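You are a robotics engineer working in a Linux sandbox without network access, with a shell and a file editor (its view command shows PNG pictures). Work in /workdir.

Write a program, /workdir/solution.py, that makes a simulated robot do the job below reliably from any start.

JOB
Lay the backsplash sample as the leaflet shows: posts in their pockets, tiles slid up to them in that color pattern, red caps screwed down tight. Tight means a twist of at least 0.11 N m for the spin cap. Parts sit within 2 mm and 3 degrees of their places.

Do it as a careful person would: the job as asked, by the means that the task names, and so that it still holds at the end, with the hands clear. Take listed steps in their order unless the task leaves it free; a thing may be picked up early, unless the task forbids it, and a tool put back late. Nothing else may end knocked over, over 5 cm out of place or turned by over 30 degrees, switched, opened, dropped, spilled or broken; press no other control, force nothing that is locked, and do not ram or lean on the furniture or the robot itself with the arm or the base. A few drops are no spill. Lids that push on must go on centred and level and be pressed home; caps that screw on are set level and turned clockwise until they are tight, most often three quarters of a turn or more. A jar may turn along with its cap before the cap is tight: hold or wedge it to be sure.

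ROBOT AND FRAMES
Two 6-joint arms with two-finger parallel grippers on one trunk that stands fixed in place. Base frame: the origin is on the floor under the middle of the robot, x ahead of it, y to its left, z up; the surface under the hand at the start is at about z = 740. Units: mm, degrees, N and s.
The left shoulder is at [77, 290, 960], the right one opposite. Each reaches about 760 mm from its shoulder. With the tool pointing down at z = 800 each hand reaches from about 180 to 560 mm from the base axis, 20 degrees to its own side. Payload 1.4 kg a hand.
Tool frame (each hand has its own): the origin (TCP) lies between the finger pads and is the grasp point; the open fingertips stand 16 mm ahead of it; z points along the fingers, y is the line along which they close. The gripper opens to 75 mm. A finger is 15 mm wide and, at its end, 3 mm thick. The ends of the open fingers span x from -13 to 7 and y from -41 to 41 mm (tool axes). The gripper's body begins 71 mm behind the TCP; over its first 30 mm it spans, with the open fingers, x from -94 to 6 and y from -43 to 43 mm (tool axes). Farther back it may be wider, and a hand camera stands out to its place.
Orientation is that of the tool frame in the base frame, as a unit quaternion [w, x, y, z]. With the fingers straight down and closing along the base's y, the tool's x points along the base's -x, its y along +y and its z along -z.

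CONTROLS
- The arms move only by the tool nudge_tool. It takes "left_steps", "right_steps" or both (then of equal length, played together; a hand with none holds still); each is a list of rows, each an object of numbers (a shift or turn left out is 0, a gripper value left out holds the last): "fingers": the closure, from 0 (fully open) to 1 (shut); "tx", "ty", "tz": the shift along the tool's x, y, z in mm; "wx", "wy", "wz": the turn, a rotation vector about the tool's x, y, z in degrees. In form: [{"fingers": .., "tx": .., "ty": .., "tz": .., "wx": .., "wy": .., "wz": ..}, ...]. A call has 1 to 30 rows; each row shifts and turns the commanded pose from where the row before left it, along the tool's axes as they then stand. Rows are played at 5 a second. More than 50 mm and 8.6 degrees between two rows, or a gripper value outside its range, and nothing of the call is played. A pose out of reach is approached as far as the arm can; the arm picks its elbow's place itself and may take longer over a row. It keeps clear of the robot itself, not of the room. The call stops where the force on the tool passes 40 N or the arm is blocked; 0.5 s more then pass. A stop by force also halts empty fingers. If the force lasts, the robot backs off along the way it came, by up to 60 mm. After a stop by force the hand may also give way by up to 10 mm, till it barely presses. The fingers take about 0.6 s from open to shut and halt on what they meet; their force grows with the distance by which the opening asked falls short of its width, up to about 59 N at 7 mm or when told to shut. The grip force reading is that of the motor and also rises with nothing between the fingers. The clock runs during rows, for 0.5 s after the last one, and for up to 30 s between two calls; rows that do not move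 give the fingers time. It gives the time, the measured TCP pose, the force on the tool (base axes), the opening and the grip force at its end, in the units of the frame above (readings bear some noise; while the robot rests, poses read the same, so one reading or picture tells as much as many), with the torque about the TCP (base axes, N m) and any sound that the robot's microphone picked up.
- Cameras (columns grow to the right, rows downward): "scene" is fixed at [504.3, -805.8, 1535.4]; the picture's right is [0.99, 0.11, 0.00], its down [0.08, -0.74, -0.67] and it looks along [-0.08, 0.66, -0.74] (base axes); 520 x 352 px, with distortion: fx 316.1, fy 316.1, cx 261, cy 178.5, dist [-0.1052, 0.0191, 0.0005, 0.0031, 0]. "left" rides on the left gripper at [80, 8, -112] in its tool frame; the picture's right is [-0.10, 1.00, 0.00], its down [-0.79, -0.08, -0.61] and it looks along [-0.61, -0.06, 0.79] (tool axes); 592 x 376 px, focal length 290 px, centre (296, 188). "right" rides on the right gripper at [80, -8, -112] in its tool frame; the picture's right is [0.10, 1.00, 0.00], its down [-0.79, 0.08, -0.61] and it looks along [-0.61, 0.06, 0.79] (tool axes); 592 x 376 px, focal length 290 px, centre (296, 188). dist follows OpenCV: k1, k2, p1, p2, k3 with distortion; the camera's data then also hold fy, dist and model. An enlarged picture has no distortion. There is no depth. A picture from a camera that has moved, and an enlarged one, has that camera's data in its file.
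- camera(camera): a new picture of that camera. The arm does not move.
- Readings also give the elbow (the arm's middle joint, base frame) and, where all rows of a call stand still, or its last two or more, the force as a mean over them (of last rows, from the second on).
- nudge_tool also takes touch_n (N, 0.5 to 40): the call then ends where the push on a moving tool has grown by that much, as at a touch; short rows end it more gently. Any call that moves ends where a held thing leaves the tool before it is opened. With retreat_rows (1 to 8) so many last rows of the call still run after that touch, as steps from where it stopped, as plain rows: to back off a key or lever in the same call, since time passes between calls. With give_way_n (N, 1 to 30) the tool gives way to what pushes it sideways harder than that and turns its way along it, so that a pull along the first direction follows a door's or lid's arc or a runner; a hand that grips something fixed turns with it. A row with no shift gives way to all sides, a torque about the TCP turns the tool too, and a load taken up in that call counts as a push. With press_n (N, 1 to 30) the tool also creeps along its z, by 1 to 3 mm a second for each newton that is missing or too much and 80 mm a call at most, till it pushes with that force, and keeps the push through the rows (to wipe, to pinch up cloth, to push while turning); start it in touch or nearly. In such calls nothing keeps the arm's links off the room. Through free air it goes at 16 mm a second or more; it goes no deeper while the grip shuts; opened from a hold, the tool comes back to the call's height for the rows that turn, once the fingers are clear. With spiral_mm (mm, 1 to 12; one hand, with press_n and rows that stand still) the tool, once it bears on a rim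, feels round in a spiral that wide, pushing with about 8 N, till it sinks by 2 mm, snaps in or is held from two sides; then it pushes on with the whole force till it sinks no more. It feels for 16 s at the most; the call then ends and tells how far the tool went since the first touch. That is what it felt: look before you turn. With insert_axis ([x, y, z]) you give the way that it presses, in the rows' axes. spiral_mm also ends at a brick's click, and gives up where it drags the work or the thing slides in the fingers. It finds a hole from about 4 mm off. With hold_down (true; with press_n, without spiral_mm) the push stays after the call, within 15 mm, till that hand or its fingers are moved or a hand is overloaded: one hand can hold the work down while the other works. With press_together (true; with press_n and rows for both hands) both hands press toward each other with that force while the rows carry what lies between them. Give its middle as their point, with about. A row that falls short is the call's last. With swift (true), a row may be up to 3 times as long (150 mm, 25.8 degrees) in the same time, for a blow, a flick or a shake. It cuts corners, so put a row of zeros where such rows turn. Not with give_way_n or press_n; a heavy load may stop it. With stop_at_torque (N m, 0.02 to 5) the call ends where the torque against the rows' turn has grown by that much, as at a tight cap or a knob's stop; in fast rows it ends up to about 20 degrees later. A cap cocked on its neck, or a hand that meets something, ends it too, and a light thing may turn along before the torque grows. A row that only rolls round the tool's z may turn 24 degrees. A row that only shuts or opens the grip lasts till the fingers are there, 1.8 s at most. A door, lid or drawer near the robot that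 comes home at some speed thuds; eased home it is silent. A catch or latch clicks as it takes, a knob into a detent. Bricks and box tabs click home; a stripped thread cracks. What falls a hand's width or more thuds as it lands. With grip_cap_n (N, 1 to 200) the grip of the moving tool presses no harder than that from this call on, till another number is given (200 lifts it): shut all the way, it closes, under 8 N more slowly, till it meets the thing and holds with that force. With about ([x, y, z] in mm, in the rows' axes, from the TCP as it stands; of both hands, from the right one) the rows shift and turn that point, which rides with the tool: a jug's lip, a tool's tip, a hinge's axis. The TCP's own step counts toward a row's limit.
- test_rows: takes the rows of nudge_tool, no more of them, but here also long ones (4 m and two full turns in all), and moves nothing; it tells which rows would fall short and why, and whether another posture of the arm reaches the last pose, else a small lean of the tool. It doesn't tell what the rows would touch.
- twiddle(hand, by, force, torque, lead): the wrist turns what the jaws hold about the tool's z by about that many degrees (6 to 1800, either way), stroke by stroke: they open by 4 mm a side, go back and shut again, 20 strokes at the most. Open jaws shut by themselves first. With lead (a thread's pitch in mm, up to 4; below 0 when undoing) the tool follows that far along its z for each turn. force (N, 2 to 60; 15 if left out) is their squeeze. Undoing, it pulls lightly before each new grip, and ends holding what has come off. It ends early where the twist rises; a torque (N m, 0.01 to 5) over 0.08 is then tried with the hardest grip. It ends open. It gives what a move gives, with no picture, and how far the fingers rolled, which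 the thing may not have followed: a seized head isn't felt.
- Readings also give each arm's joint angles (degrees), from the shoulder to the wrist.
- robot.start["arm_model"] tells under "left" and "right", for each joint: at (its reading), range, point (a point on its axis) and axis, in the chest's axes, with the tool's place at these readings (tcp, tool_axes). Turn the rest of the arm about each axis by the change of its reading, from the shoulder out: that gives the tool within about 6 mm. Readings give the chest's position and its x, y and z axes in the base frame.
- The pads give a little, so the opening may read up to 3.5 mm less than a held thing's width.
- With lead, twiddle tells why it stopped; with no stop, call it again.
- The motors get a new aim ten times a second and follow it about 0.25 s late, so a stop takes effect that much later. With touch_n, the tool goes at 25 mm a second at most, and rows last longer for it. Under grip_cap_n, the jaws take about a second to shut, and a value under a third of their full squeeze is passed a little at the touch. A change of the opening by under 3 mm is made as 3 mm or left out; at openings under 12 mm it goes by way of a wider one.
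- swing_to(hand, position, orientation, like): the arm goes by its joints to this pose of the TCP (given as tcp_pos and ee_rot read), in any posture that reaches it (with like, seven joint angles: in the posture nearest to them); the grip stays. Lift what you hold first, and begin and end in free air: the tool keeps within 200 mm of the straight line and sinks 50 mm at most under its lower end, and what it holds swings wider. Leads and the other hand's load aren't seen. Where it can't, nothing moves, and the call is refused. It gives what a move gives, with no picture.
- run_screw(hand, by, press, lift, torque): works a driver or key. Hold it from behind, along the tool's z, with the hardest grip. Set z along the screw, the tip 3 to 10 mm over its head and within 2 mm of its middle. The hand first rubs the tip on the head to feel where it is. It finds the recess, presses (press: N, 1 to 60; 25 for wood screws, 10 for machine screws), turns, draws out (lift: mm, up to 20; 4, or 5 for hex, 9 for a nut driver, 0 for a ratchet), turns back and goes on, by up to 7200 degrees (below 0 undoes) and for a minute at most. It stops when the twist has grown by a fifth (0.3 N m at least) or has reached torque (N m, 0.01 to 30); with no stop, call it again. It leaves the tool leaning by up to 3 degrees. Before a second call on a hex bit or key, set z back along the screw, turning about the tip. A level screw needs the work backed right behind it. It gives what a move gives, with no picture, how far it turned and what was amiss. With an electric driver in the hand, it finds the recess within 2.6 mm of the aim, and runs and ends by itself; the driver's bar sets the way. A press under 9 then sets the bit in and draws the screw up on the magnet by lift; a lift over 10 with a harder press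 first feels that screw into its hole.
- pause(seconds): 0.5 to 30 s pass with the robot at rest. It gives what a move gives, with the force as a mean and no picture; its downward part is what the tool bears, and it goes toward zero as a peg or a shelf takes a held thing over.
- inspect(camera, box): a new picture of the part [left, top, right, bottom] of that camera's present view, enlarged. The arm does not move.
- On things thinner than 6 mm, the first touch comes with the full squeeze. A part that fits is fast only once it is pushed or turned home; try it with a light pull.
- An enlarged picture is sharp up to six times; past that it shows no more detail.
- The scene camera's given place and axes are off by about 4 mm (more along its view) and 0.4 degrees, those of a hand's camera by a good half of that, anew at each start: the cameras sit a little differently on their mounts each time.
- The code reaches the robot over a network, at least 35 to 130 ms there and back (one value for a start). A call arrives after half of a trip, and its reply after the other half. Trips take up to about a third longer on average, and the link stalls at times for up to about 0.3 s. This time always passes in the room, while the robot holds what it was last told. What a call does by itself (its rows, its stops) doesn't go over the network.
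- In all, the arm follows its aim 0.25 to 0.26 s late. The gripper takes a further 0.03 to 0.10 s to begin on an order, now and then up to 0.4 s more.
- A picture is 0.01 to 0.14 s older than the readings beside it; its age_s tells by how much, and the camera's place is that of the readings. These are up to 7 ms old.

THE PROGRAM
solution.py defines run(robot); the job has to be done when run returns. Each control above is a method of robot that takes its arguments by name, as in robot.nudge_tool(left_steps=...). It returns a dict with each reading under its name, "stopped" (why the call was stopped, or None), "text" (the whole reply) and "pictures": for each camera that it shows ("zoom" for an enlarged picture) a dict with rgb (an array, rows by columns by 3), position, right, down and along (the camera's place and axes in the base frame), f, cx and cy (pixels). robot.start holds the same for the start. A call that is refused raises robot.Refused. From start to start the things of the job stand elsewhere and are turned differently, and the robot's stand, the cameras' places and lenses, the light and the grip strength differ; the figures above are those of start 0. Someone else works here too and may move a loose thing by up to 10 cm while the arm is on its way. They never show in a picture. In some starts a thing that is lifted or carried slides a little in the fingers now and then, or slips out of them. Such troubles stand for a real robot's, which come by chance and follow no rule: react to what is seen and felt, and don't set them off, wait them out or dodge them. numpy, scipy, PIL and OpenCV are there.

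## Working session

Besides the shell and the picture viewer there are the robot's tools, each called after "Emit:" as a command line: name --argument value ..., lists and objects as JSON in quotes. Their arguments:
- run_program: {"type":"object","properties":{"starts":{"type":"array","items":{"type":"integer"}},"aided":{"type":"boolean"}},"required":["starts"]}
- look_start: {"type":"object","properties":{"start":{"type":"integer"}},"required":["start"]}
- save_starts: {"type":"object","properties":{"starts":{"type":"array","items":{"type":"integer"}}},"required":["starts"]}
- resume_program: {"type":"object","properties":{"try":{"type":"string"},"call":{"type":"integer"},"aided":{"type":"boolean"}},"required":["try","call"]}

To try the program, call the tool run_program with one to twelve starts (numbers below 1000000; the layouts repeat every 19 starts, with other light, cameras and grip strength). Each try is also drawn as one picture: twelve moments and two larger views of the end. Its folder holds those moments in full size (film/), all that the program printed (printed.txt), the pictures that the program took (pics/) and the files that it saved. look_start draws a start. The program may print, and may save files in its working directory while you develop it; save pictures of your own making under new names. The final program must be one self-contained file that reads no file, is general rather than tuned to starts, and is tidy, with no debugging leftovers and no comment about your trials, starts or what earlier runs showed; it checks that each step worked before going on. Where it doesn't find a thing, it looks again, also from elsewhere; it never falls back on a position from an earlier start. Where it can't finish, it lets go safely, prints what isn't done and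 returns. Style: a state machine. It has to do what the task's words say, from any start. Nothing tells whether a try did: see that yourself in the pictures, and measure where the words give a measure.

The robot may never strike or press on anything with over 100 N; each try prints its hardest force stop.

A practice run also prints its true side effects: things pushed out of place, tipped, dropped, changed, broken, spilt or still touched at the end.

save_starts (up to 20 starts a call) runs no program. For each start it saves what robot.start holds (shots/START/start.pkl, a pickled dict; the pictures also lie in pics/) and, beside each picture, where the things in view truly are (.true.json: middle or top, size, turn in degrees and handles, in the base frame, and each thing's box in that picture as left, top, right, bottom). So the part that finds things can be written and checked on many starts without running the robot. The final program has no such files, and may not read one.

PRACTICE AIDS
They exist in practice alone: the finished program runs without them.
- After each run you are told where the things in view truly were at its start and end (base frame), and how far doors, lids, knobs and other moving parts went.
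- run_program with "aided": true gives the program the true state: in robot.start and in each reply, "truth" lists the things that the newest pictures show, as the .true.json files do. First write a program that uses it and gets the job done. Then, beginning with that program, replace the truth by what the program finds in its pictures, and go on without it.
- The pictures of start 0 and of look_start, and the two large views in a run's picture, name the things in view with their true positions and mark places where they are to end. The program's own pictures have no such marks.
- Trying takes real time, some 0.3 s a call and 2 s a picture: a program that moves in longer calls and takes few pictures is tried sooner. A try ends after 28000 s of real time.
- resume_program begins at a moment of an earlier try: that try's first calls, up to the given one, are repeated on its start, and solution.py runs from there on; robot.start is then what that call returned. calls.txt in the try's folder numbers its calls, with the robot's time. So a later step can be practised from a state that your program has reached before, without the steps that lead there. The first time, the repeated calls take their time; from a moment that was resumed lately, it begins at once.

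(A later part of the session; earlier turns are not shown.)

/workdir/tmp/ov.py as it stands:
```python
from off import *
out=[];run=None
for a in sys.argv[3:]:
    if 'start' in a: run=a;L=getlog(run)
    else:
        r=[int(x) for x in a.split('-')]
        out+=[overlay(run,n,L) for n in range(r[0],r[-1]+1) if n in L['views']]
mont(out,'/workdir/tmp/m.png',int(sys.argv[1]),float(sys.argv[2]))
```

Emit:
run_program --starts '[175,176,177,178,179,180,181,184,186,188,189,194]' --aided true

```text
start 175: the program ran to its end; ended at 1078 s after 737 calls; force stops 0; side effects: none; picture: runs/034_start175/film.png
truly, at the start (base frame, mm): tile backer board middle [534.0, -80.0, 749.0], turned -80.0 degrees; green long tile middle [610.0, -395.0, 758.0], turned -90.0 degrees; white long tile middle [610.0, 242.0, 758.0], turned -99.0 degrees; green long tile middle [531.0, 255.0, 758.0], turned -99.0 degrees; white half tile middle [530.0, -395.0, 758.0], turned -90.0 degrees; blue half tile middle [450.0, -395.0, 758.0], turned -90.0 degrees; leveling post middle [402.0, 180.0, 762.0], turned 149.0 degrees; leveling post middle [501.0, -491.0, 762.0], turned 49.0 degrees; spin cap middle [334.0, 198.0, 759.0], turned -14.0 degrees; spin cap middle [333.0, -479.0, 758.0], turned 137.0 degrees; left tile board middle [496.0, 261.0, 747.0], turned -99.0 degrees; right tile board middle [495.0, -395.0, 747.0], turned -90.0 degrees
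truly, at the end (base frame, mm): tile backer board middle [534.0, -80.0, 749.0], turned -80.0 degrees; green long tile middle [507.0, -84.0, 758.0], turned 100.0 degrees; white long tile middle [573.0, -150.0, 758.0], turned 100.0 degrees; green long tile middle [547.0, 0.0, 758.0], turned 100.0 degrees; white half tile middle [489.0, 29.0, 758.0], turned 100.0 degrees; blue half tile middle [527.0, -197.0, 758.0], turned 101.0 degrees; spin cap middle [521.0, -4.0, 776.0], turned 17.0 degrees; spin cap middle [546.0, -155.0, 776.0], turned 166.0 degrees; right tile board middle [495.0, -395.0, 747.0], turned -90.0 degrees; left tile board middle [496.0, 261.0, 747.0], turned -99.0 degrees
[54] The left post does not sit as it should.
[209] Setback in PUT: the left arm was stopped: stopped in row 6 (left hand): the held thing left the tool; the commanded pose is now the measured one.
[210] The white long tile has left the hand.
[265] Setback in PUT: the right hand stays 13 mm from its aim.
[736] The sample is laid and both caps are tight.
front middle g -0.7 -0.9 z4.0 y0.0; rear right whi -0.7 -0.1 z4.0 y0.0; rear left gree -0.1 0.3 z4.0 y0.0; front left whi -0.6 1.0 z4.0 y0.0; front right bl -0.6 -0.8 z4.0 y1.0; right post -0.5 -1.2 z14.0 y-1.0; left cap -0.7 0.4 z22.0 ; right cap -0.5 -1.2 z22.0 
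standoffs -0.0 -0.4 -0.2 -0.1 -0.2

start 176: the program ran to its end; ended at 925 s after 615 calls; force stops 0; side effects: none; picture: runs/034_start176/film.png
truly, at the start (base frame, mm): tile backer board middle [402.0, -184.0, 749.0], turned 89.0 degrees; green long tile middle [507.0, -482.0, 758.0], turned -88.0 degrees; white long tile middle [489.0, 165.0, 758.0], turned -89.0 degrees; green long tile middle [409.0, 163.0, 758.0], turned -89.0 degrees; white half tile middle [427.0, -485.0, 758.0], turned -88.0 degrees; blue half tile middle [347.0, -488.0, 758.0], turned -88.0 degrees; leveling post middle [293.0, 198.0, 764.0], turned -110.0 degrees; leveling post middle [276.0, -530.0, 764.0], turned -88.0 degrees; spin cap middle [337.0, 121.0, 760.0], turned 116.0 degrees; spin cap middle [420.0, -558.0, 760.0], turned -94.0 degrees; left tile board middle [374.0, 163.0, 747.0], turned -89.0 degrees; right tile board middle [392.0, -486.0, 747.0], turned -88.0 degrees
truly, at the end (base frame, mm): tile backer board middle [402.0, -184.0, 749.0], turned 89.0 degrees; green long tile middle [428.0, -184.0, 758.0], turned 89.0 degrees; white long tile middle [376.0, -106.0, 758.0], turned -91.0 degrees; green long tile middle [373.0, -260.0, 758.0], turned -91.0 degrees; white half tile middle [426.0, -299.0, 758.0], turned 90.0 degrees; blue half tile middle [431.0, -70.0, 758.0], turned 89.0 degrees; leveling post middle [402.0, -108.0, 768.0], turned -92.0 degrees; spin cap middle [401.0, -260.0, 776.0], turned -118.0 degrees; spin cap middle [402.0, -108.0, 776.0], turned 79.0 degrees; right tile board middle [392.0, -486.0, 747.0], turned -88.0 degrees; cold handle middle [494.0, 650.0, 787.0], turned -90.0 degrees; left tile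 board middle [374.0, 163.0, 747.0], turned -89.0 degrees; knurled bonnet nut middle [500.0, 733.0, 766.0], turned -90.0 degrees; bearing ring middle [590.0, 650.0, 760.0], turned -90.0 degrees; diverter board middle [600.0, 685.0, 748.0], turned -90.0 degrees
[253] Setback in PUT: the right arm was stopped: stopped in row 5 (right hand): the held thing left the tool; the commanded pose is now the measured one.
[254] The white half tile has left the hand.
[329] The front middle green long tile does not sit as it should.
[614] The sample is laid and both caps are tight.
front middle g 0.5 0.4 z4.0 y0.0; rear right whi 1.1 1.0 z4.0 y0.0; rear left gree -0.1 1.3 z4.0 y0.0; front left whi 0.0 0.4 z4.0 y1.0; front right bl -0.1 -0.6 z4.0 y0.0; right post -0.4 1.3 z14.0 y-1.0; left cap 0.4 -0.3 z22.0 ; right cap -0.4 1.3 z22.0 
standoffs 1.1 -0.3 -0.4 -0.2 0.5

start 177: the program ran to its end; ended at 800 s after 539 calls; force stops 0; side effects: none; picture: runs/034_start177/film.png
truly, at the start (base frame, mm): tile backer board middle [377.0, -16.0, 749.0], turned -106.0 degrees; green long tile middle [515.0, -352.0, 758.0], turned -94.0 degrees; white long tile middle [529.0, 348.0, 758.0], turned -85.0 degrees; green long tile middle [449.0, 340.0, 758.0], turned -85.0 degrees; white half tile middle [436.0, -346.0, 758.0], turned -94.0 degrees; blue half tile middle [356.0, -340.0, 758.0], turned -94.0 degrees; leveling post middle [351.0, 361.0, 764.0], turned 141.0 degrees; leveling post middle [443.0, -424.0, 764.0], turned 76.0 degrees; spin cap middle [376.0, 261.0, 760.0], turned 67.0 degrees; spin cap middle [456.0, -267.0, 760.0], turned 111.0 degrees; right tile board middle [401.0, -344.0, 747.0], turned -94.0 degrees; left tile board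 middle [414.0, 337.0, 747.0], turned -85.0 degrees
truly, at the end (base frame, mm): tile backer board middle [377.0, -16.0, 749.0], turned -106.0 degrees; green long tile middle [352.0, -8.0, 758.0], turned 75.0 degrees; white long tile middle [382.0, -97.0, 758.0], turned -106.0 degrees; green long tile middle [424.0, 50.0, 758.0], turned -105.0 degrees; white half tile middle [382.0, 101.0, 758.0], turned 74.0 degrees; blue half tile middle [321.0, -119.0, 758.0], turned -105.0 degrees; leveling post middle [397.0, 58.0, 768.0], turned 74.0 degrees; leveling post middle [356.0, -90.0, 768.0], turned -106.0 degrees; spin cap middle [397.0, 58.0, 776.0], turned -110.0 degrees; spin cap middle [356.0, -90.0, 776.0], turned 150.0 degrees; right tile board middle [401.0, -344.0, 747.0], turned -94.0 degrees; left tile board middle [414.0, 337.0, 747.0], turned -85.0 degrees; cold handle middle [494.0, 800.0, 787.0], turned -90.0 degrees
[538] The sample is laid and both caps are tight.
front middle g -0.8 0.2 z4.0 y1.0; rear right whi 0.1 0.7 z4.0 y0.0; rear left gree 0.0 0.6 z4.0 y1.0; front left whi 0.8 -1.0 z4.0 y0.0; front right bl -0.2 1.0 z4.0 y1.0; left post -0.2 -1.2 z14.0 y0.0; right post 0.5 0.2 z14.0 y0.0; left cap -0.2 -1.2 z22.0 ; right cap 0.5 0.2 z22.0 
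standoffs 0.6 -0.5 0.7 0.3 -0.1

start 178: the program ran to its end; ended at 1109 s after 777 calls; force stops 1, the hardest at 40 N; side effects: none; picture: runs/034_start178/film.png
truly, at the start (base frame, mm): tile backer board middle [500.0, -162.0, 749.0], turned -101.0 degrees; green long tile middle [573.0, -498.0, 758.0], turned -89.0 degrees; white long tile middle [555.0, 151.0, 758.0], turned -97.0 degrees; green long tile middle [475.0, 161.0, 758.0], turned -97.0 degrees; white half tile middle [493.0, -499.0, 758.0], turned -89.0 degrees; blue half tile middle [413.0, -500.0, 758.0], turned -89.0 degrees; leveling post middle [329.0, 251.0, 764.0], turned -177.0 degrees; leveling post middle [283.0, -566.0, 758.0], turned 83.0 degrees; spin cap middle [414.0, 215.0, 760.0], turned 6.0 degrees; spin cap middle [324.0, -418.0, 760.0], turned 39.0 degrees; left tile board middle [441.0, 166.0, 747.0], turned -97.0 degrees; right tile board middle [458.0, -499.0, 747.0], turned -89.0 degrees
truly, at the end (base frame, mm): tile backer board middle [501.0, -162.0, 749.0], turned -101.0 degrees; green long tile middle [475.0, -157.0, 758.0], turned -101.0 degrees; white long tile middle [512.0, -242.0, 758.0], turned -101.0 degrees; green long tile middle [541.0, -92.0, 758.0], turned -101.0 degrees; white half tile middle [496.0, -45.0, 758.0], turned 79.0 degrees; blue half tile middle [452.0, -270.0, 758.0], turned 80.0 degrees; leveling post middle [486.0, -237.0, 768.0], turned -104.0 degrees; leveling post middle [515.0, -87.0, 768.0], turned -103.0 degrees; spin cap middle [486.0, -237.0, 776.0], turned 122.0 degrees; spin cap middle [515.0, -87.0, 776.0], turned -125.0 degrees; right tile board middle [458.0, -499.0, 747.0], turned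 -89.0 degrees; cold handle middle [544.0, 650.0, 787.0], turned -90.0 degrees; left tile board middle [441.0, 166.0, 747.0], turned -97.0 degrees; knurled bonnet nut middle [550.0, 733.0, 766.0], turned -90.0 degrees
[204] Setback in PUT: the left arm was stopped: stopped in row 12 (left hand): the held thing left the tool; the commanded pose is now the measured one.
[205] The white long tile has left the hand.
[262] Setback in PUT: the right arm was stopped: stopped in row 28 (right hand): the held thing left the tool; the commanded pose is now the measured one.
[263] The blue half tile has left the hand.
[281] Setback in GRASP: the right arm was stopped: stopped in row 1 (right hand): the force on the tool passed its limit at 40 N (the readings are from after the stop); the commanded pose is now the measured one.
[537] The rear left green long tile stands 1.9 mm off.
[553] The front middle green long tile stands 1.4 mm off.
[776] The sample is laid and both caps are tight.
front middle g 0.1 -0.1 z4.0 y0.0; rear right whi 0.0 -0.3 z4.0 y0.0; rear left gree 0.1 -0.5 z4.0 y0.0; front left whi 0.7 -0.8 z4.0 y0.0; front right bl 0.8 -1.1 z4.0 y1.0; right post 0.1 -0.4 z14.0 y-3.0; left post 0.1 -0.6 z14.0 y-2.0; right cap 0.1 -0.4 z22.0 ; left cap 0.1 -0.6 z22.0 
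standoffs 1.9 0.8 1.4 -0.2 1.1 0.1 0.3 0.3

start 179: the program ran to its end; ended at 933 s after 643 calls; force stops 0; side effects: none; picture: runs/034_start179/film.png
truly, at the start (base frame, mm): tile backer board middle [470.0, -111.0, 749.0], turned 103.0 degrees; green long tile middle [647.0, -446.0, 758.0], turned -88.0 degrees; white long tile middle [606.0, 233.0, 758.0], turned -87.0 degrees; green long tile middle [526.0, 228.0, 758.0], turned -87.0 degrees; white half tile middle [567.0, -449.0, 758.0], turned -88.0 degrees; blue half tile middle [487.0, -453.0, 758.0], turned -88.0 degrees; leveling post middle [436.0, 213.0, 764.0], turned 175.0 degrees; leveling post middle [377.0, -524.0, 762.0], turned 24.0 degrees; spin cap middle [346.0, 198.0, 760.0], turned -176.0 degrees; spin cap middle [371.0, -377.0, 759.0], turned -110.0 degrees; right tile board middle [532.0, -451.0, 747.0], turned -88.0 degrees; left tile board middle [491.0, 226.0, 747.0], turned -87.0 degrees
truly, at the end (base frame, mm): tile backer board middle [470.0, -111.0, 749.0], turned 103.0 degrees; green long tile middle [496.0, -105.0, 758.0], turned 103.0 degrees; white long tile middle [427.0, -42.0, 758.0], turned -78.0 degrees; green long tile middle [461.0, -191.0, 758.0], turned -77.0 degrees; white half tile middle [522.0, -217.0, 758.0], turned -78.0 degrees; blue half tile middle [471.0, 6.0, 758.0], turned -77.0 degrees; leveling post middle [454.0, -37.0, 768.0], turned -79.0 degrees; leveling post middle [487.0, -186.0, 768.0], turned 101.0 degrees; spin cap middle [454.0, -37.0, 776.0], turned 175.0 degrees; spin cap middle [487.0, -186.0, 776.0], turned 39.0 degrees; right tile board middle [532.0, -451.0, 747.0], turned -88.0 degrees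; left tile board middle [491.0, 226.0, 747.0], turned -87.0 degrees; cold handle middle [594.0, 700.0, 787.0], turned -90.0 degrees
[642] The sample is laid and both caps are tight.
front middle g -0.0 -0.3 z4.0 y0.0; rear right whi 0.5 -0.0 z4.0 y-1.0; rear left gree 0.5 0.4 z4.0 y0.0; front left whi -0.4 -0.4 z4.0 y-1.0; front right bl -0.8 -0.9 z4.0 y0.0; right post -0.7 -1.1 z14.0 y-2.0; left post -0.5 0.3 z14.0 y-2.0; right cap -0.7 -1.1 z22.0 ; left cap -0.5 0.3 z22.0 
standoffs 0.1 -0.4 0.1 0.4 0.5

start 180: the program ran to its end; ended at 1102 s after 777 calls; force stops 0; side effects: none; picture: runs/034_start180/film.png
truly, at the start (base frame, mm): tile backer board middle [540.0, -12.0, 749.0], turned -84.0 degrees; green long tile middle [632.0, -315.0, 758.0], turned -69.0 degrees; white long tile middle [616.0, 318.0, 758.0], turned -85.0 degrees; green long tile middle [536.0, 311.0, 758.0], turned -85.0 degrees; white half tile middle [557.0, -343.0, 758.0], turned -69.0 degrees; blue half tile middle [482.0, -372.0, 758.0], turned -69.0 degrees; leveling post middle [415.0, 397.0, 762.0], turned -173.0 degrees; leveling post middle [523.0, -253.0, 762.0], turned -120.0 degrees; spin cap middle [338.0, 301.0, 758.0], turned 74.0 degrees; spin cap middle [568.0, -420.0, 760.0], turned -146.0 degrees; right tile board middle [524.0, -356.0, 747.0], turned -69.0 degrees; left tile board middle [501.0, 308.0, 747.0], turned -85.0 degrees
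truly, at the end (base frame, mm): tile backer board middle [541.0, -12.0, 749.0], turned -84.0 degrees; green long tile middle [513.0, -14.0, 758.0], turned 96.0 degrees; white long tile middle [575.0, -86.0, 758.0], turned 95.0 degrees; green long tile middle [560.0, 67.0, 758.0], turned -85.0 degrees; white half tile middle [502.0, 100.0, 758.0], turned 96.0 degrees; blue half tile middle [525.0, -128.0, 758.0], turned 95.0 degrees; leveling post middle [549.0, -87.0, 768.0], turned -85.0 degrees; spin cap middle [534.0, 64.0, 776.0], turned 82.0 degrees; spin cap middle [549.0, -87.0, 776.0], turned -121.0 degrees; left tile board middle [501.0, 307.0, 747.0], turned -85.0 degrees; right tile board middle [524.0, -356.0, 747.0], turned -69.0 degrees
[715] The front right blue half tile stands 1.3 mm off.
[776] The sample is laid and both caps are tight.
front middle g -0.9 -1.7 z4.0 y0.0; rear right whi 0.7 -0.3 z4.0 y-1.0; rear left gree -0.2 0.8 z4.0 y-1.0; front left whi -0.9 -0.7 z4.0 y0.0; front right bl -0.9 -1.6 z4.0 y-1.0; right post -1.0 0.1 z14.0 y-1.0; left cap 0.1 1.0 z22.0 ; right cap -1.0 0.1 z22.0 
standoffs 0.2 0.6 1.1 -0.2 1.3 -0.3 1.2

start 181: the program ran to its end; ended at 1127 s after 729 calls; force stops 0; side effects: none; picture: runs/034_start181/film.png
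truly, at the start (base frame, mm): tile backer board middle [545.0, -120.0, 749.0], turned 91.0 degrees; green long tile middle [600.0, -473.0, 758.0], turned -98.0 degrees; white long tile middle [653.0, 188.0, 758.0], turned -92.0 degrees; green long tile middle [573.0, 191.0, 758.0], turned -92.0 degrees; white half tile middle [521.0, -462.0, 758.0], turned -98.0 degrees; blue half tile middle [441.0, -452.0, 758.0], turned -98.0 degrees; leveling post middle [442.0, 277.0, 764.0], turned 15.0 degrees; leveling post middle [354.0, -421.0, 764.0], turned 127.0 degrees; spin cap middle [506.0, 271.0, 760.0], turned 156.0 degrees; spin cap middle [457.0, -537.0, 760.0], turned -176.0 degrees; right tile board middle [486.0, -458.0, 747.0], turned -98.0 degrees; left tile board middle [538.0, 193.0, 747.0], turned -92.0 degrees
truly, at the end (base frame, mm): tile backer board middle [545.0, -120.0, 749.0], turned 91.0 degrees; green long tile middle [572.0, -120.0, 758.0], turned 91.0 degrees; white long tile middle [517.0, -44.0, 758.0], turned -89.0 degrees; green long tile middle [520.0, -197.0, 758.0], turned -89.0 degrees; white half tile middle [574.0, -234.0, 758.0], turned -89.0 degrees; blue half tile middle [570.0, -5.0, 758.0], turned 91.0 degrees; leveling post middle [545.0, -43.0, 768.0], turned -90.0 degrees; spin cap middle [545.0, -43.0, 776.0], turned 78.0 degrees; spin cap middle [547.0, -196.0, 776.0], turned -7.0 degrees; right tile board middle [486.0, -458.0, 747.0], turned -98.0 degrees; left tile board middle [538.0, 193.0, 747.0], turned -92.0 degrees
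[78] The right post does not sit as it should.
[667] The front right blue half tile stands 1.3 mm off.
[728] The sample is laid and both caps are tight.
front middle g -0.5 -0.6 z4.0 y0.0; rear right whi 0.1 0.3 z4.0 y0.0; rear left gree -0.2 -0.1 z4.0 y0.0; front left whi 0.1 -0.6 z4.0 y0.0; front right bl -0.1 -0.6 z4.0 y0.0; right post 0.6 -1.3 z14.0 y-1.0; right cap 0.6 -1.3 z22.0 ; left cap 0.4 -0.7 z22.0 
standoffs 1.0 -0.6 -0.6 0.4 1.3 0.4 1.0

start 184: the program ran to its end; ended at 900 s after 602 calls; force stops 0; side effects: none; picture: runs/034_start184/film.png
truly, at the start (base frame, mm): tile backer board middle [462.0, -225.0, 749.0], turned -94.0 degrees; green long tile middle [545.0, -527.0, 758.0], turned -87.0 degrees; white long tile middle [564.0, 113.0, 758.0], turned -84.0 degrees; green long tile middle [484.0, 106.0, 758.0], turned -84.0 degrees; white half tile middle [465.0, -531.0, 758.0], turned -87.0 degrees; blue half tile middle [385.0, -536.0, 758.0], turned -87.0 degrees; leveling post middle [325.0, 169.0, 764.0], turned 119.0 degrees; leveling post middle [481.0, -631.0, 761.0], turned 85.0 degrees; spin cap middle [312.0, 67.0, 760.0], turned 95.0 degrees; spin cap middle [345.0, -617.0, 760.0], turned -29.0 degrees; cold handle middle [544.0, 600.0, 787.0], turned -90.0 degrees; right tile board middle [430.0, -534.0, 747.0], turned -87.0 degrees; left tile board middle [450.0, 102.0, 747.0], turned -84.0 degrees; knurled bonnet nut middle [550.0, 683.0, 766.0], turned -90.0 degrees
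truly, at the end (base frame, mm): tile backer board middle [462.0, -225.0, 749.0], turned -94.0 degrees; green long tile middle [436.0, -224.0, 758.0], turned 86.0 degrees; white long tile middle [483.0, -304.0, 758.0], turned -94.0 degrees; green long tile middle [494.0, -151.0, 758.0], turned -95.0 degrees; white half tile middle [444.0, -109.0, 758.0], turned 85.0 degrees; blue half tile middle [427.0, -338.0, 758.0], turned -94.0 degrees; leveling post middle [468.0, -149.0, 768.0], turned 84.0 degrees; leveling post middle [457.0, -302.0, 768.0], turned 83.0 degrees; spin cap middle [468.0, -149.0, 776.0], turned -22.0 degrees; spin cap middle [457.0, -302.0, 776.0], turned 28.0 degrees; right tile board middle [430.0, -534.0, 747.0], turned -87.0 degrees; left tile board middle [449.0, 102.0, 747.0], turned -84.0 degrees
[167] Setback in PUT: the left arm was stopped: stopped in row 5 (left hand): the held thing left the tool; the commanded pose is now the measured one.
[168] The white long tile has left the hand.
[601] The sample is laid and both caps are tight.
front middle g 0.8 0.4 z4.0 y0.0; rear right whi 0.9 0.1 z4.0 y0.0; rear left gree 0.3 0.4 z4.0 y-1.0; front left whi 0.1 0.4 z4.0 y-1.0; front right bl 0.6 -0.6 z4.0 y0.0; left post 0.2 0.7 z14.0 y-2.0; right post 0.8 0.4 z14.0 y-3.0; left cap 0.2 0.7 z22.0 ; right cap 0.8 0.4 z22.0 
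standoffs 0.2 -0.3 -0.1 0.4 0.5

start 186: the program ran to its end; ended at 973 s after 634 calls; force stops 0; side effects: none; picture: runs/034_start186/film.png
truly, at the start (base frame, mm): tile backer board middle [448.0, -131.0, 749.0], turned 8.0 degrees; green long tile middle [572.0, -535.0, 758.0], turned -90.0 degrees; white long tile middle [565.0, 195.0, 758.0], turned -73.0 degrees; green long tile middle [488.0, 172.0, 758.0], turned -73.0 degrees; white half tile middle [492.0, -535.0, 758.0], turned -90.0 degrees; blue half tile middle [412.0, -534.0, 758.0], turned -90.0 degrees; leveling post middle [362.0, 220.0, 764.0], turned 153.0 degrees; leveling post middle [353.0, -432.0, 761.0], turned -2.0 degrees; spin cap middle [443.0, 63.0, 759.0], turned -158.0 degrees; spin cap middle [344.0, -594.0, 760.0], turned -34.0 degrees; right tile board middle [457.0, -535.0, 747.0], turned -90.0 degrees; cold handle middle [544.0, 650.0, 787.0], turned -90.0 degrees; left tile board middle [455.0, 161.0, 747.0], turned -73.0 degrees
truly, at the end (base frame, mm): tile backer board middle [448.0, -131.0, 749.0], turned 8.0 degrees; green long tile middle [452.0, -157.0, 758.0], turned 8.0 degrees; white long tile middle [520.0, -94.0, 758.0], turned 8.0 degrees; green long tile middle [369.0, -114.0, 758.0], turned 8.0 degrees; white half tile middle [338.0, -172.0, 758.0], turned 8.0 degrees; blue half tile middle [566.0, -141.0, 758.0], turned 8.0 degrees; leveling post middle [373.0, -141.0, 768.0], turned 5.0 degrees; leveling post middle [524.0, -120.0, 768.0], turned 6.0 degrees; spin cap middle [524.0, -120.0, 776.0], turned 119.0 degrees; spin cap middle [373.0, -141.0, 776.0], turned 92.0 degrees; right tile board middle [457.0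, -535.0, 747.0], turned -90.0 degrees; left tile board middle [455.0, 161.0, 747.0], turned -73.0 degrees
[461] The front right blue half tile stands 2.1 mm off.
[633] The sample is laid and both caps are tight.
front middle g 0.3 0.1 z4.0 y0.0; rear right whi 0.0 0.2 z4.0 y0.0; rear left gree 0.5 1.4 z4.0 y0.0; front left whi -0.0 1.1 z4.0 y0.0; front right bl 0.9 0.1 z4.0 y0.0; left post 0.7 0.5 z14.0 y-3.0; right post 0.4 0.3 z14.0 y-2.0; right cap 0.4 0.3 z22.0 ; left cap 0.7 0.5 z22.0 
standoffs -0.3 -0.4 2.1 -0.2 0.1 0.0 0.0 -0.3

start 188: the program ran to its end; ended at 1115 s after 770 calls; force stops 0; side effects: none; picture: runs/034_start188/film.png
truly, at the start (base frame, mm): tile backer board middle [531.0, -49.0, 749.0], turned -99.0 degrees; green long tile middle [617.0, -400.0, 758.0], turned -99.0 degrees; white long tile middle [610.0, 255.0, 758.0], turned -90.0 degrees; green long tile middle [530.0, 255.0, 758.0], turned -90.0 degrees; white half tile middle [538.0, -387.0, 758.0], turned -99.0 degrees; blue half tile middle [459.0, -374.0, 758.0], turned -99.0 degrees; leveling post middle [456.0, 249.0, 764.0], turned -62.0 degrees; leveling post middle [391.0, -466.0, 761.0], turned -122.0 degrees; spin cap middle [361.0, 353.0, 758.0], turned 77.0 degrees; spin cap middle [431.0, -295.0, 760.0], turned 67.0 degrees; left tile board middle [495.0, 255.0, 747.0], turned -90.0 degrees; right tile board middle [504.0, -381.0, 747.0], turned -99.0 degrees
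truly, at the end (base frame, mm): tile backer board middle [531.0, -49.0, 749.0], turned -99.0 degrees; green long tile middle [505.0, -44.0, 758.0], turned 81.0 degrees; white long tile middle [546.0, -129.0, 758.0], turned -99.0 degrees; green long tile middle [569.0, 23.0, 758.0], turned -99.0 degrees; white half tile middle [522.0, 69.0, 758.0], turned 81.0 degrees; blue half tile middle [488.0, -158.0, 758.0], turned 82.0 degrees; leveling post middle [543.0, 26.0, 768.0], turned -99.0 degrees; leveling post middle [520.0, -124.0, 768.0], turned 79.0 degrees; spin cap middle [543.0, 26.0, 776.0], turned 51.0 degrees; spin cap middle [520.0, -124.0, 776.0], turned 133.0 degrees; right tile board middle [504.0, -381.0, 747.0], turned -99.0 degrees; left tile board middle [495.0, 255.0, 747.0], turned -90.0 degrees
[602] The front middle green long tile stands 1.6 mm off.
[769] The sample is laid and both caps are tight.
front middle g -0.9 -0.1 z4.0 y0.0; rear right whi 0.3 0.9 z4.0 y0.0; rear left gree -0.7 -0.1 z4.0 y0.0; front left whi -0.5 -0.9 z4.0 y0.0; front right bl -0.2 1.0 z4.0 y1.0; left post 0.4 0.1 z14.0 y0.0; right post -0.6 0.9 z14.0 y-2.0; left cap 0.4 0.1 z22.0 ; right cap -0.6 0.9 z22.0 
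standoffs -0.1 0.6 1.6 0.2 0.8 0.1 0.5 -0.5

start 189: the program ran to its end; ended at 993 s after 646 calls; force stops 0; side effects: none; picture: runs/034_start189/film.png
truly, at the start (base frame, mm): tile backer board middle [465.0, -118.0, 749.0], turned 85.0 degrees; green long tile middle [585.0, -487.0, 758.0], turned -95.0 degrees; white long tile middle [611.0, 225.0, 758.0], turned -90.0 degrees; green long tile middle [531.0, 226.0, 758.0], turned -90.0 degrees; white half tile middle [505.0, -480.0, 758.0], turned -95.0 degrees; blue half tile middle [425.0, -473.0, 758.0], turned -95.0 degrees; leveling post middle [332.0, 117.0, 758.0], turned 116.0 degrees; leveling post middle [379.0, -543.0, 764.0], turned 113.0 degrees; spin cap middle [439.0, 207.0, 760.0], turned 160.0 degrees; spin cap middle [440.0, -383.0, 760.0], turned -82.0 degrees; left tile board middle [496.0, 226.0, 747.0], turned -90.0 degrees; right tile board middle [470.0, -477.0, 747.0], turned -95.0 degrees
truly, at the end (base frame, mm): tile backer board middle [465.0, -118.0, 749.0], turned 85.0 degrees; green long tile middle [492.0, -119.0, 758.0], turned -94.0 degrees; white long tile middle [444.0, -39.0, 758.0], turned -95.0 degrees; green long tile middle [432.0, -191.0, 758.0], turned -95.0 degrees; white half tile middle [481.0, -235.0, 758.0], turned 85.0 degrees; blue half tile middle [501.0, -6.0, 758.0], turned 87.0 degrees; leveling post middle [458.0, -194.0, 768.0], turned -97.0 degrees; spin cap middle [471.0, -41.0, 776.0], turned 47.0 degrees; spin cap middle [458.0, -194.0, 776.0], turned -41.0 degrees; right tile board middle [470.0, -477.0, 747.0], turned -95.0 degrees; left tile board middle [496.0, 226.0, 747.0], turned -90.0 degrees
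[645] The sample is laid and both caps are tight.
front middle g 1.4 -0.6 z4.0 y1.0; rear right whi 0.5 1.4 z4.0 y0.0; rear left gree 0.8 0.1 z4.0 y0.0; front left whi -0.6 0.3 z4.0 y0.0; front right bl 0.1 0.3 z4.0 y2.0; left post 0.1 0.3 z14.0 y-2.0; right cap 0.8 0.7 z22.0 ; left cap 0.1 0.3 z22.0 
standoffs 0.4 0.4 0.4 0.5 -0.2

start 194: the program ran to its end; ended at 1050 s after 730 calls; force stops 0; side effects: none; picture: runs/034_start194/film.png
truly, at the start (base frame, mm): tile backer board middle [534.0, -80.0, 749.0], turned -80.0 degrees; green long tile middle [610.0, -395.0, 758.0], turned -90.0 degrees; white long tile middle [610.0, 242.0, 758.0], turned -99.0 degrees; green long tile middle [531.0, 255.0, 758.0], turned -99.0 degrees; white half tile middle [530.0, -395.0, 758.0], turned -90.0 degrees; blue half tile middle [450.0, -395.0, 758.0], turned -90.0 degrees; leveling post middle [402.0, 180.0, 762.0], turned 149.0 degrees; leveling post middle [501.0, -491.0, 762.0], turned 49.0 degrees; spin cap middle [334.0, 198.0, 759.0], turned -14.0 degrees; spin cap middle [333.0, -479.0, 758.0], turned 137.0 degrees; right tile board middle [495.0, -395.0, 747.0], turned -90.0 degrees; left tile board middle [496.0, 261.0, 747.0], turned -99.0 degrees
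truly, at the end (base frame, mm): tile backer board middle [534.0, -80.0, 749.0], turned -80.0 degrees; green long tile middle [508.0, -84.0, 758.0], turned 100.0 degrees; white long tile middle [573.0, -150.0, 758.0], turned -80.0 degrees; green long tile middle [547.0, 0.0, 758.0], turned 100.0 degrees; white half tile middle [489.0, 29.0, 758.0], turned 100.0 degrees; blue half tile middle [527.0, -197.0, 758.0], turned 100.0 degrees; spin cap middle [521.0, -4.0, 776.0], turned 24.0 degrees; spin cap middle [547.0, -155.0, 776.0], turned 159.0 degrees; right tile board middle [495.0, -395.0, 747.0], turned -90.0 degrees; left tile board middle [496.0, 261.0, 747.0], turned -99.0 degrees
[82] The right post does not sit as it should.
[729] The sample is laid and both caps are tight.
front middle g -0.6 0.1 z4.0 y0.0; rear right whi -0.7 -0.1 z4.0 y0.0; rear left gree -0.1 0.3 z4.0 y0.0; front left whi -0.6 1.0 z4.0 y0.0; front right bl -0.6 -0.8 z4.0 y0.0; right post -0.3 -0.2 z14.0 y-2.0; left cap -0.7 0.4 z22.0 ; right cap -0.3 -0.2 z22.0 
standoffs -1.0 -0.1 0.2 -1.5 0.2
```

```bash
cd /workdir; awk -F'[][ ]' '$2>=255 && $2<=305' runs/034_start178/log.txt | cut -c1-260; echo; awk -F'[][ ]' '$2>=240 && $2<=290' runs/034_start175/log.txt | cut -c1-220; cd tmp; python3 ov.py 3 0.9 034_start178 266-296 034_start175 250-275
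```

```text
[256 355s] GRASP right
[258 357s]  track blue ha [-0.4 -0.9  1.5  0.1  0.2  0. ] s1.00 l228 s1.00 l228 s1.00 l228
[261 361s] PUT right
[262 367s] !! nudge_tool {'stopped in row 28 (right hand)': 'the held thing left the tool; the commanded pose is now the measured one'} stopped in row 28 (right hand): the held thing left the tool; the commanded pose is now the measured one
[262 367s] >> Setback in PUT: the right arm was stopped: stopped in row 28 (right hand): the held thing left the tool; the commanded pose is now the measured one.
[262 367s] RECOVER right
[263 368s] >> The blue half tile has left the hand.
[263 368s] SURVEY right
[269 377s] board [ 506.5 -167.6] -101.66 [('cap', 423, 209, 741, 1220), ('white h', 497, -503, 754, 1098), ('green l', 577, -503, 753, 1071), ('cap', 329, -413, 748, 590), ('blue ha', 425, -359, 741, 129)] rest []
[269 377s] route front right blue half tile from [ 425.9 -359.   741. ] cost 0.00 right grip [-0.8  0.  17.7] pitch 0 
[269 377s] APPROACH right
[272 383s] GRASP right
[274 385s]  track blue ha [ 0.1 -0.1 -0.5  1.1 -1.2  0.3] s0.76 l174 s0.76 l174 s0.76 l174
[281 394s] !! nudge_tool {'stops so far': '1, the hardest at 40 N', 'stopped in row 1 (right hand)': 'the force on the tool passed its limit at 40 N (the readings are from after the stop); the commanded pose is now the measured one'} stopped in row 1 (right ha
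[281 394s] >> Setback in GRASP: the right arm was stopped: stopped in row 1 (right hand): the force on the tool passed its limit at 40 N (the readings are from after the stop); the commanded pose is now the measured one.
[281 394s] RECOVER right
[282 395s] !! nudge_tool {'stops so far': '1, the hardest at 40 N'} None
[283 396s] !! nudge_tool {'stops so far': '1, the hardest at 40 N'} None
[284 397s] !! nudge_tool {'stops so far': '1, the hardest at 40 N'} None
[285 399s] !! nudge_tool {'stops so far': '1, the hardest at 40 N'} None
[285 399s] route front right blue half tile from [ 423.6 -357.8  746.4] cost 6.00 right grip [-0.8  0.  17.7] pitch 0 
[285 399s] APPROACH right
[286 402s] !! nudge_tool {'stops so far': '1, the hardest at 40 N'} None
[287 403s] !! swing_to {'stops so far': '1, the hardest at 40 N'} None
[288 403s] GRASP right
[289 405s] !! nudge_tool {'stops so far': '1, the hardest at 40 N'} None
[290 406s] !! nudge_tool {'stops so far': '1, the hardest at 40 N'} None
[291 406s]  track blue ha [-0.1 -0.1 -0.3  2.1 -1.2  0.3] s0.80 l183 s0.80 l183 s0.80 l183
[292 407s] !! nudge_tool {'stops so far': '1, the hardest at 40 N'} None
[293 408s] !! nudge_tool {'stops so far': '1, the hardest at 40 N'} None
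[294 409s] !! nudge_tool {'stops so far': '1, the hardest at 40 N'} None
[295 410s] !! nudge_tool {'stops so far': '1, the hardest at 40 N'} None
[296 411s] !! nudge_tool {'stops so far': '1, the hardest at 40 N'} None
[297 412s] !! nudge_tool {'stops so far': '1, the hardest at 40 N'} None
[298 414s] !! nudge_tool {'stops so far': '1, the hardest at 40 N'} None
[298 414s] PUT right
[299 418s] !! nudge_tool {'stops so far': '1, the hardest at 40 N'} None
[300 419s] !! swing_to {'stops so far': '1, the hardest at 40 N'} None
[301 419s]  track blue ha [-0.1  4.   1.2  0.4  0.2 -2.8] s0.67 l108 s0.56 l87 s0.53 l81
[302 419s]  board [ 0.   0.  -0.1  0.1 -0.  -0. ] s1.00 l260
[303 421s] !! nudge_tool {'stops so far': '1, the hardest at 40 N'} None
[304 422s] !! nudge_tool {'stops so far': '1, the hardest at 40 N'} None
[305 423s] !! nudge_tool {'stops so far': '1, the hardest at 40 N'} None

[243 339s] GRASP right
[245 341s]  track white l [ 0.2 -0.3 -1.4  0.1 -0.3 -0.1] s1.00 l384 s1.00 l384 s1.00 l384
[249 347s] PUT right
[252 351s]  track white l [-0.2  0.2  0.8 -0.2 -0.  -0.3] s0.91 l288 s0.91 l288 s0.91 l288
[253 351s]  board [ 0.9  0.5  0.2 -0.3  0.2 -0. ] s0.99 l344
[258 355s]  track white l [ 0.1 -0.  -0.1 -0.1 -0.   0. ] s0.92 l291 s0.92 l291 s0.92 l291
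[259 355s]  board [ 0.7  0.5  0.1 -0.2  0.3 -0.1] s0.99 l300
[265 362s] >> Setback in PUT: the right hand stays 13 mm from its aim.
[265 362s] RECOVER right
[267 364s] PUT right
[270 367s]  track white l [-0.   0.   0.  -0.1  0.   0. ] s0.92 l294 s0.92 l294 s0.92 l294
[271 367s]  board [-0.7  0.1  0.3 -0.2  0.2  0.1] s0.99 l328
[278 374s]  track white l [ 0.1 -0.   0.6  0.  -1.4  0. ] s0.95 l303 s0.95 l303 s0.95 l303
[279 374s]  board [-0.8  0.1  0.5 -0.2  0.3  0. ] s0.99 l296
[283 377s]  track white l [ 0. -0. -0.  0. -0. -0.] s0.92 l294 s0.92 l294 s0.92 l294
[284 377s]  board [-0.7 -0.2  0.1 -0.2  0.2  0. ] s1.00 l304
[288 385s] CHECK right
```

View /workdir/tmp/m.png

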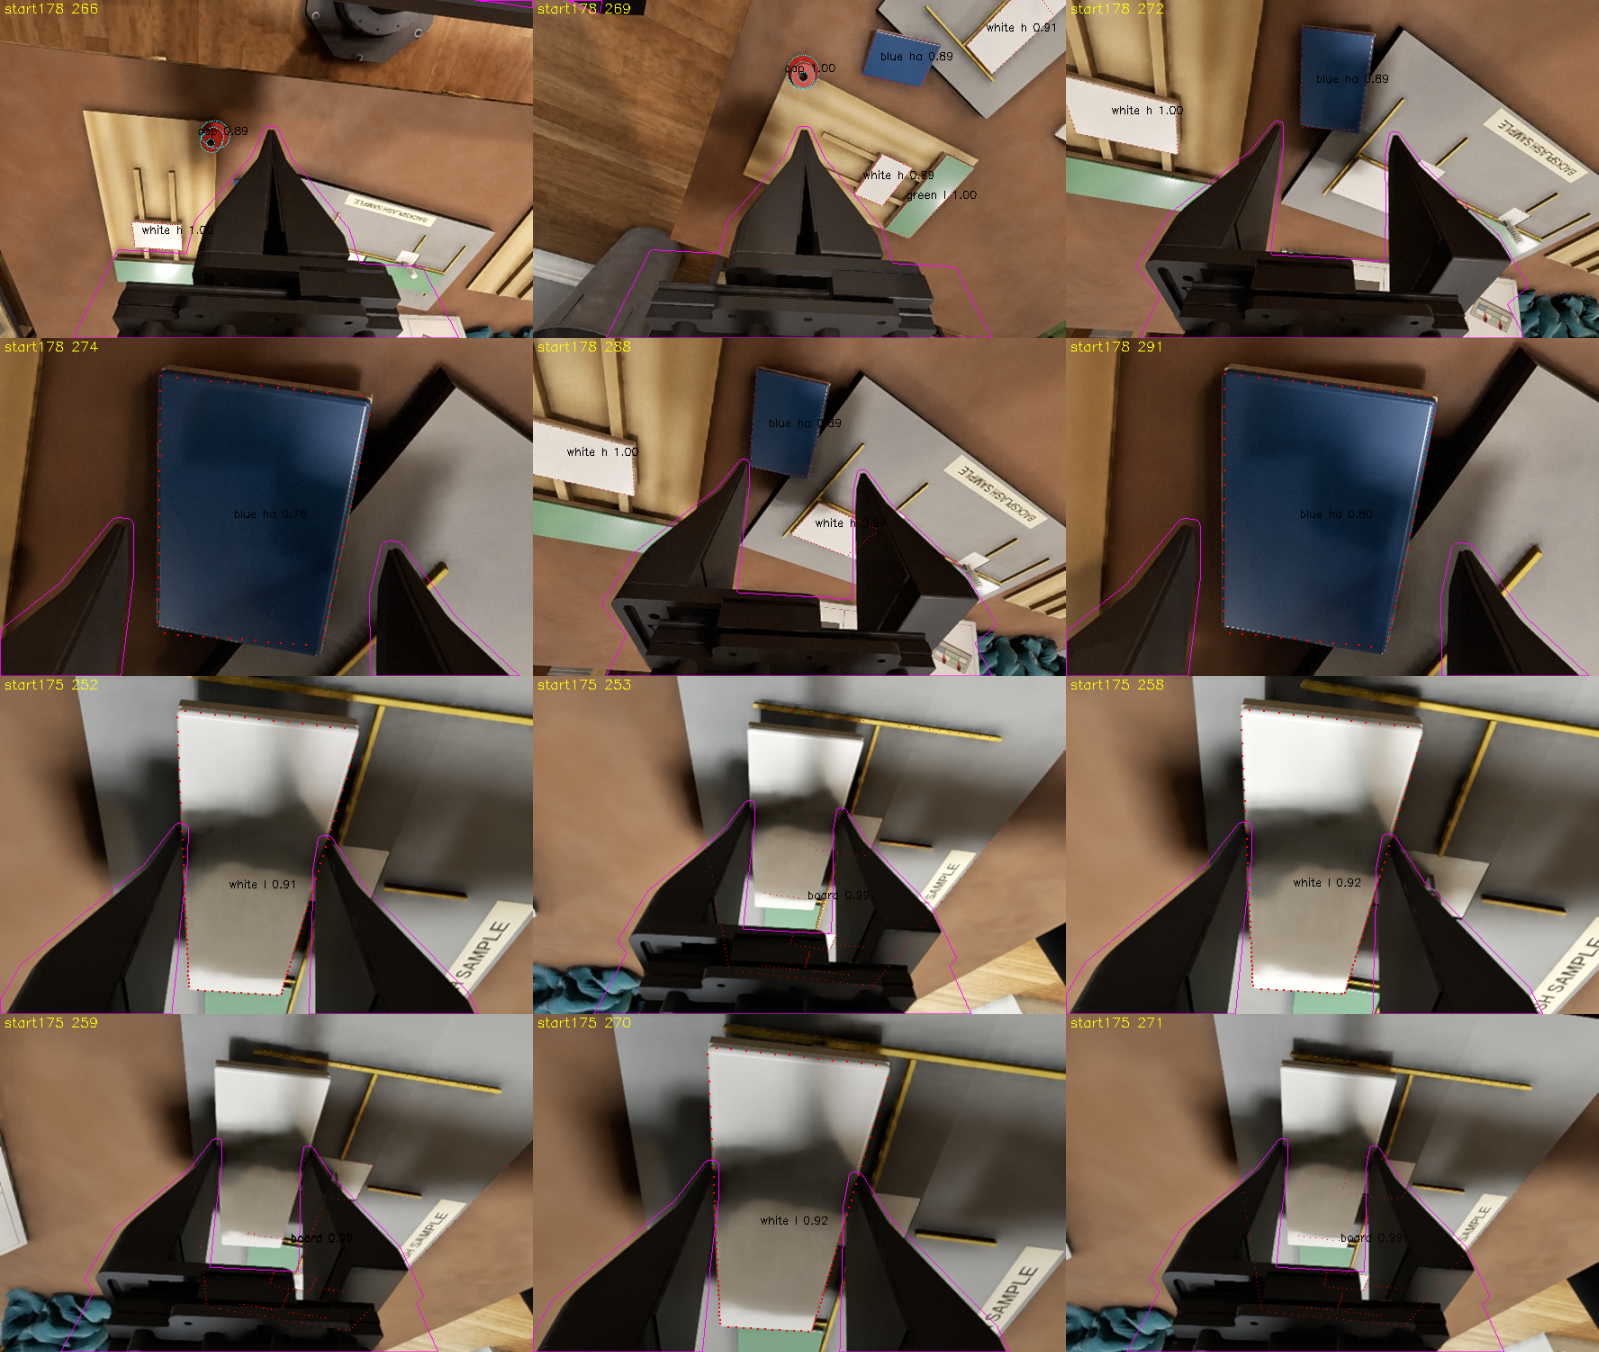

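```bash
cd /workdir; ls; ls parts; cat build.sh; wc -l parts/*; cat tmp/err2.py
```

```text
__pycache__
build.sh
exp
mont.py
parts
pics
runs
shots
solution.py
src
start0
tmp
a_geom.py
b_shapes.py
c_vision.py
d_robot.py
e_plan.py
f_job.py
z_dev.py
#!/bin/bash
# ./build.sh [final]
cd /workdir; cat parts/a_geom.py parts/b_shapes.py parts/c_vision.py parts/d_robot.py parts/e_plan.py parts/f_job.py > solution.py
if [ "$1" != final ]; then cat parts/z_dev.py "$@" >> solution.py; fi
python3 -m py_compile solution.py
  173 parts/a_geom.py
  119 parts/b_shapes.py
  294 parts/c_vision.py
  280 parts/d_robot.py
  354 parts/e_plan.py
  590 parts/f_job.py
  139 parts/z_dev.py
 1949 total
# stdin rows: start | board x y yaw | G x y yaw | W .. | G | w | b | P .. | C x y
import sys,numpy as np
H={'G':[(-76.4,26.4),(0,-26.4)],'W':[(76.4,26.4)],'w':[(-114.6,-26.4)],'b':[(114.6,-26.4)],'P':[(-76.4,0),(76.4,0)],'C':[(-76.4,0),(76.4,0)]}
for line in sys.stdin:
    s,b,*it=[x.split() for x in line.split('|')];b=np.float64(b);a=np.radians(b[2]);R=np.array([[np.cos(a),np.sin(a)],[-np.sin(a),np.cos(a)]]);out=[];worst=0
    for k,*v in it:
        v=np.float64(v);p=R@(v[:2]-b[:2]);e=min((p-h for h in H[k]),key=np.linalg.norm);worst=max(worst,np.linalg.norm(e))
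        out.append('%s %.1f%s'%(k,np.linalg.norm(e),'' if k=='C' else '/%d'%((v[2]-b[2]+90)%180-90)))
    print(s[0],'worst %.1f'%worst,' '.join(out))
```

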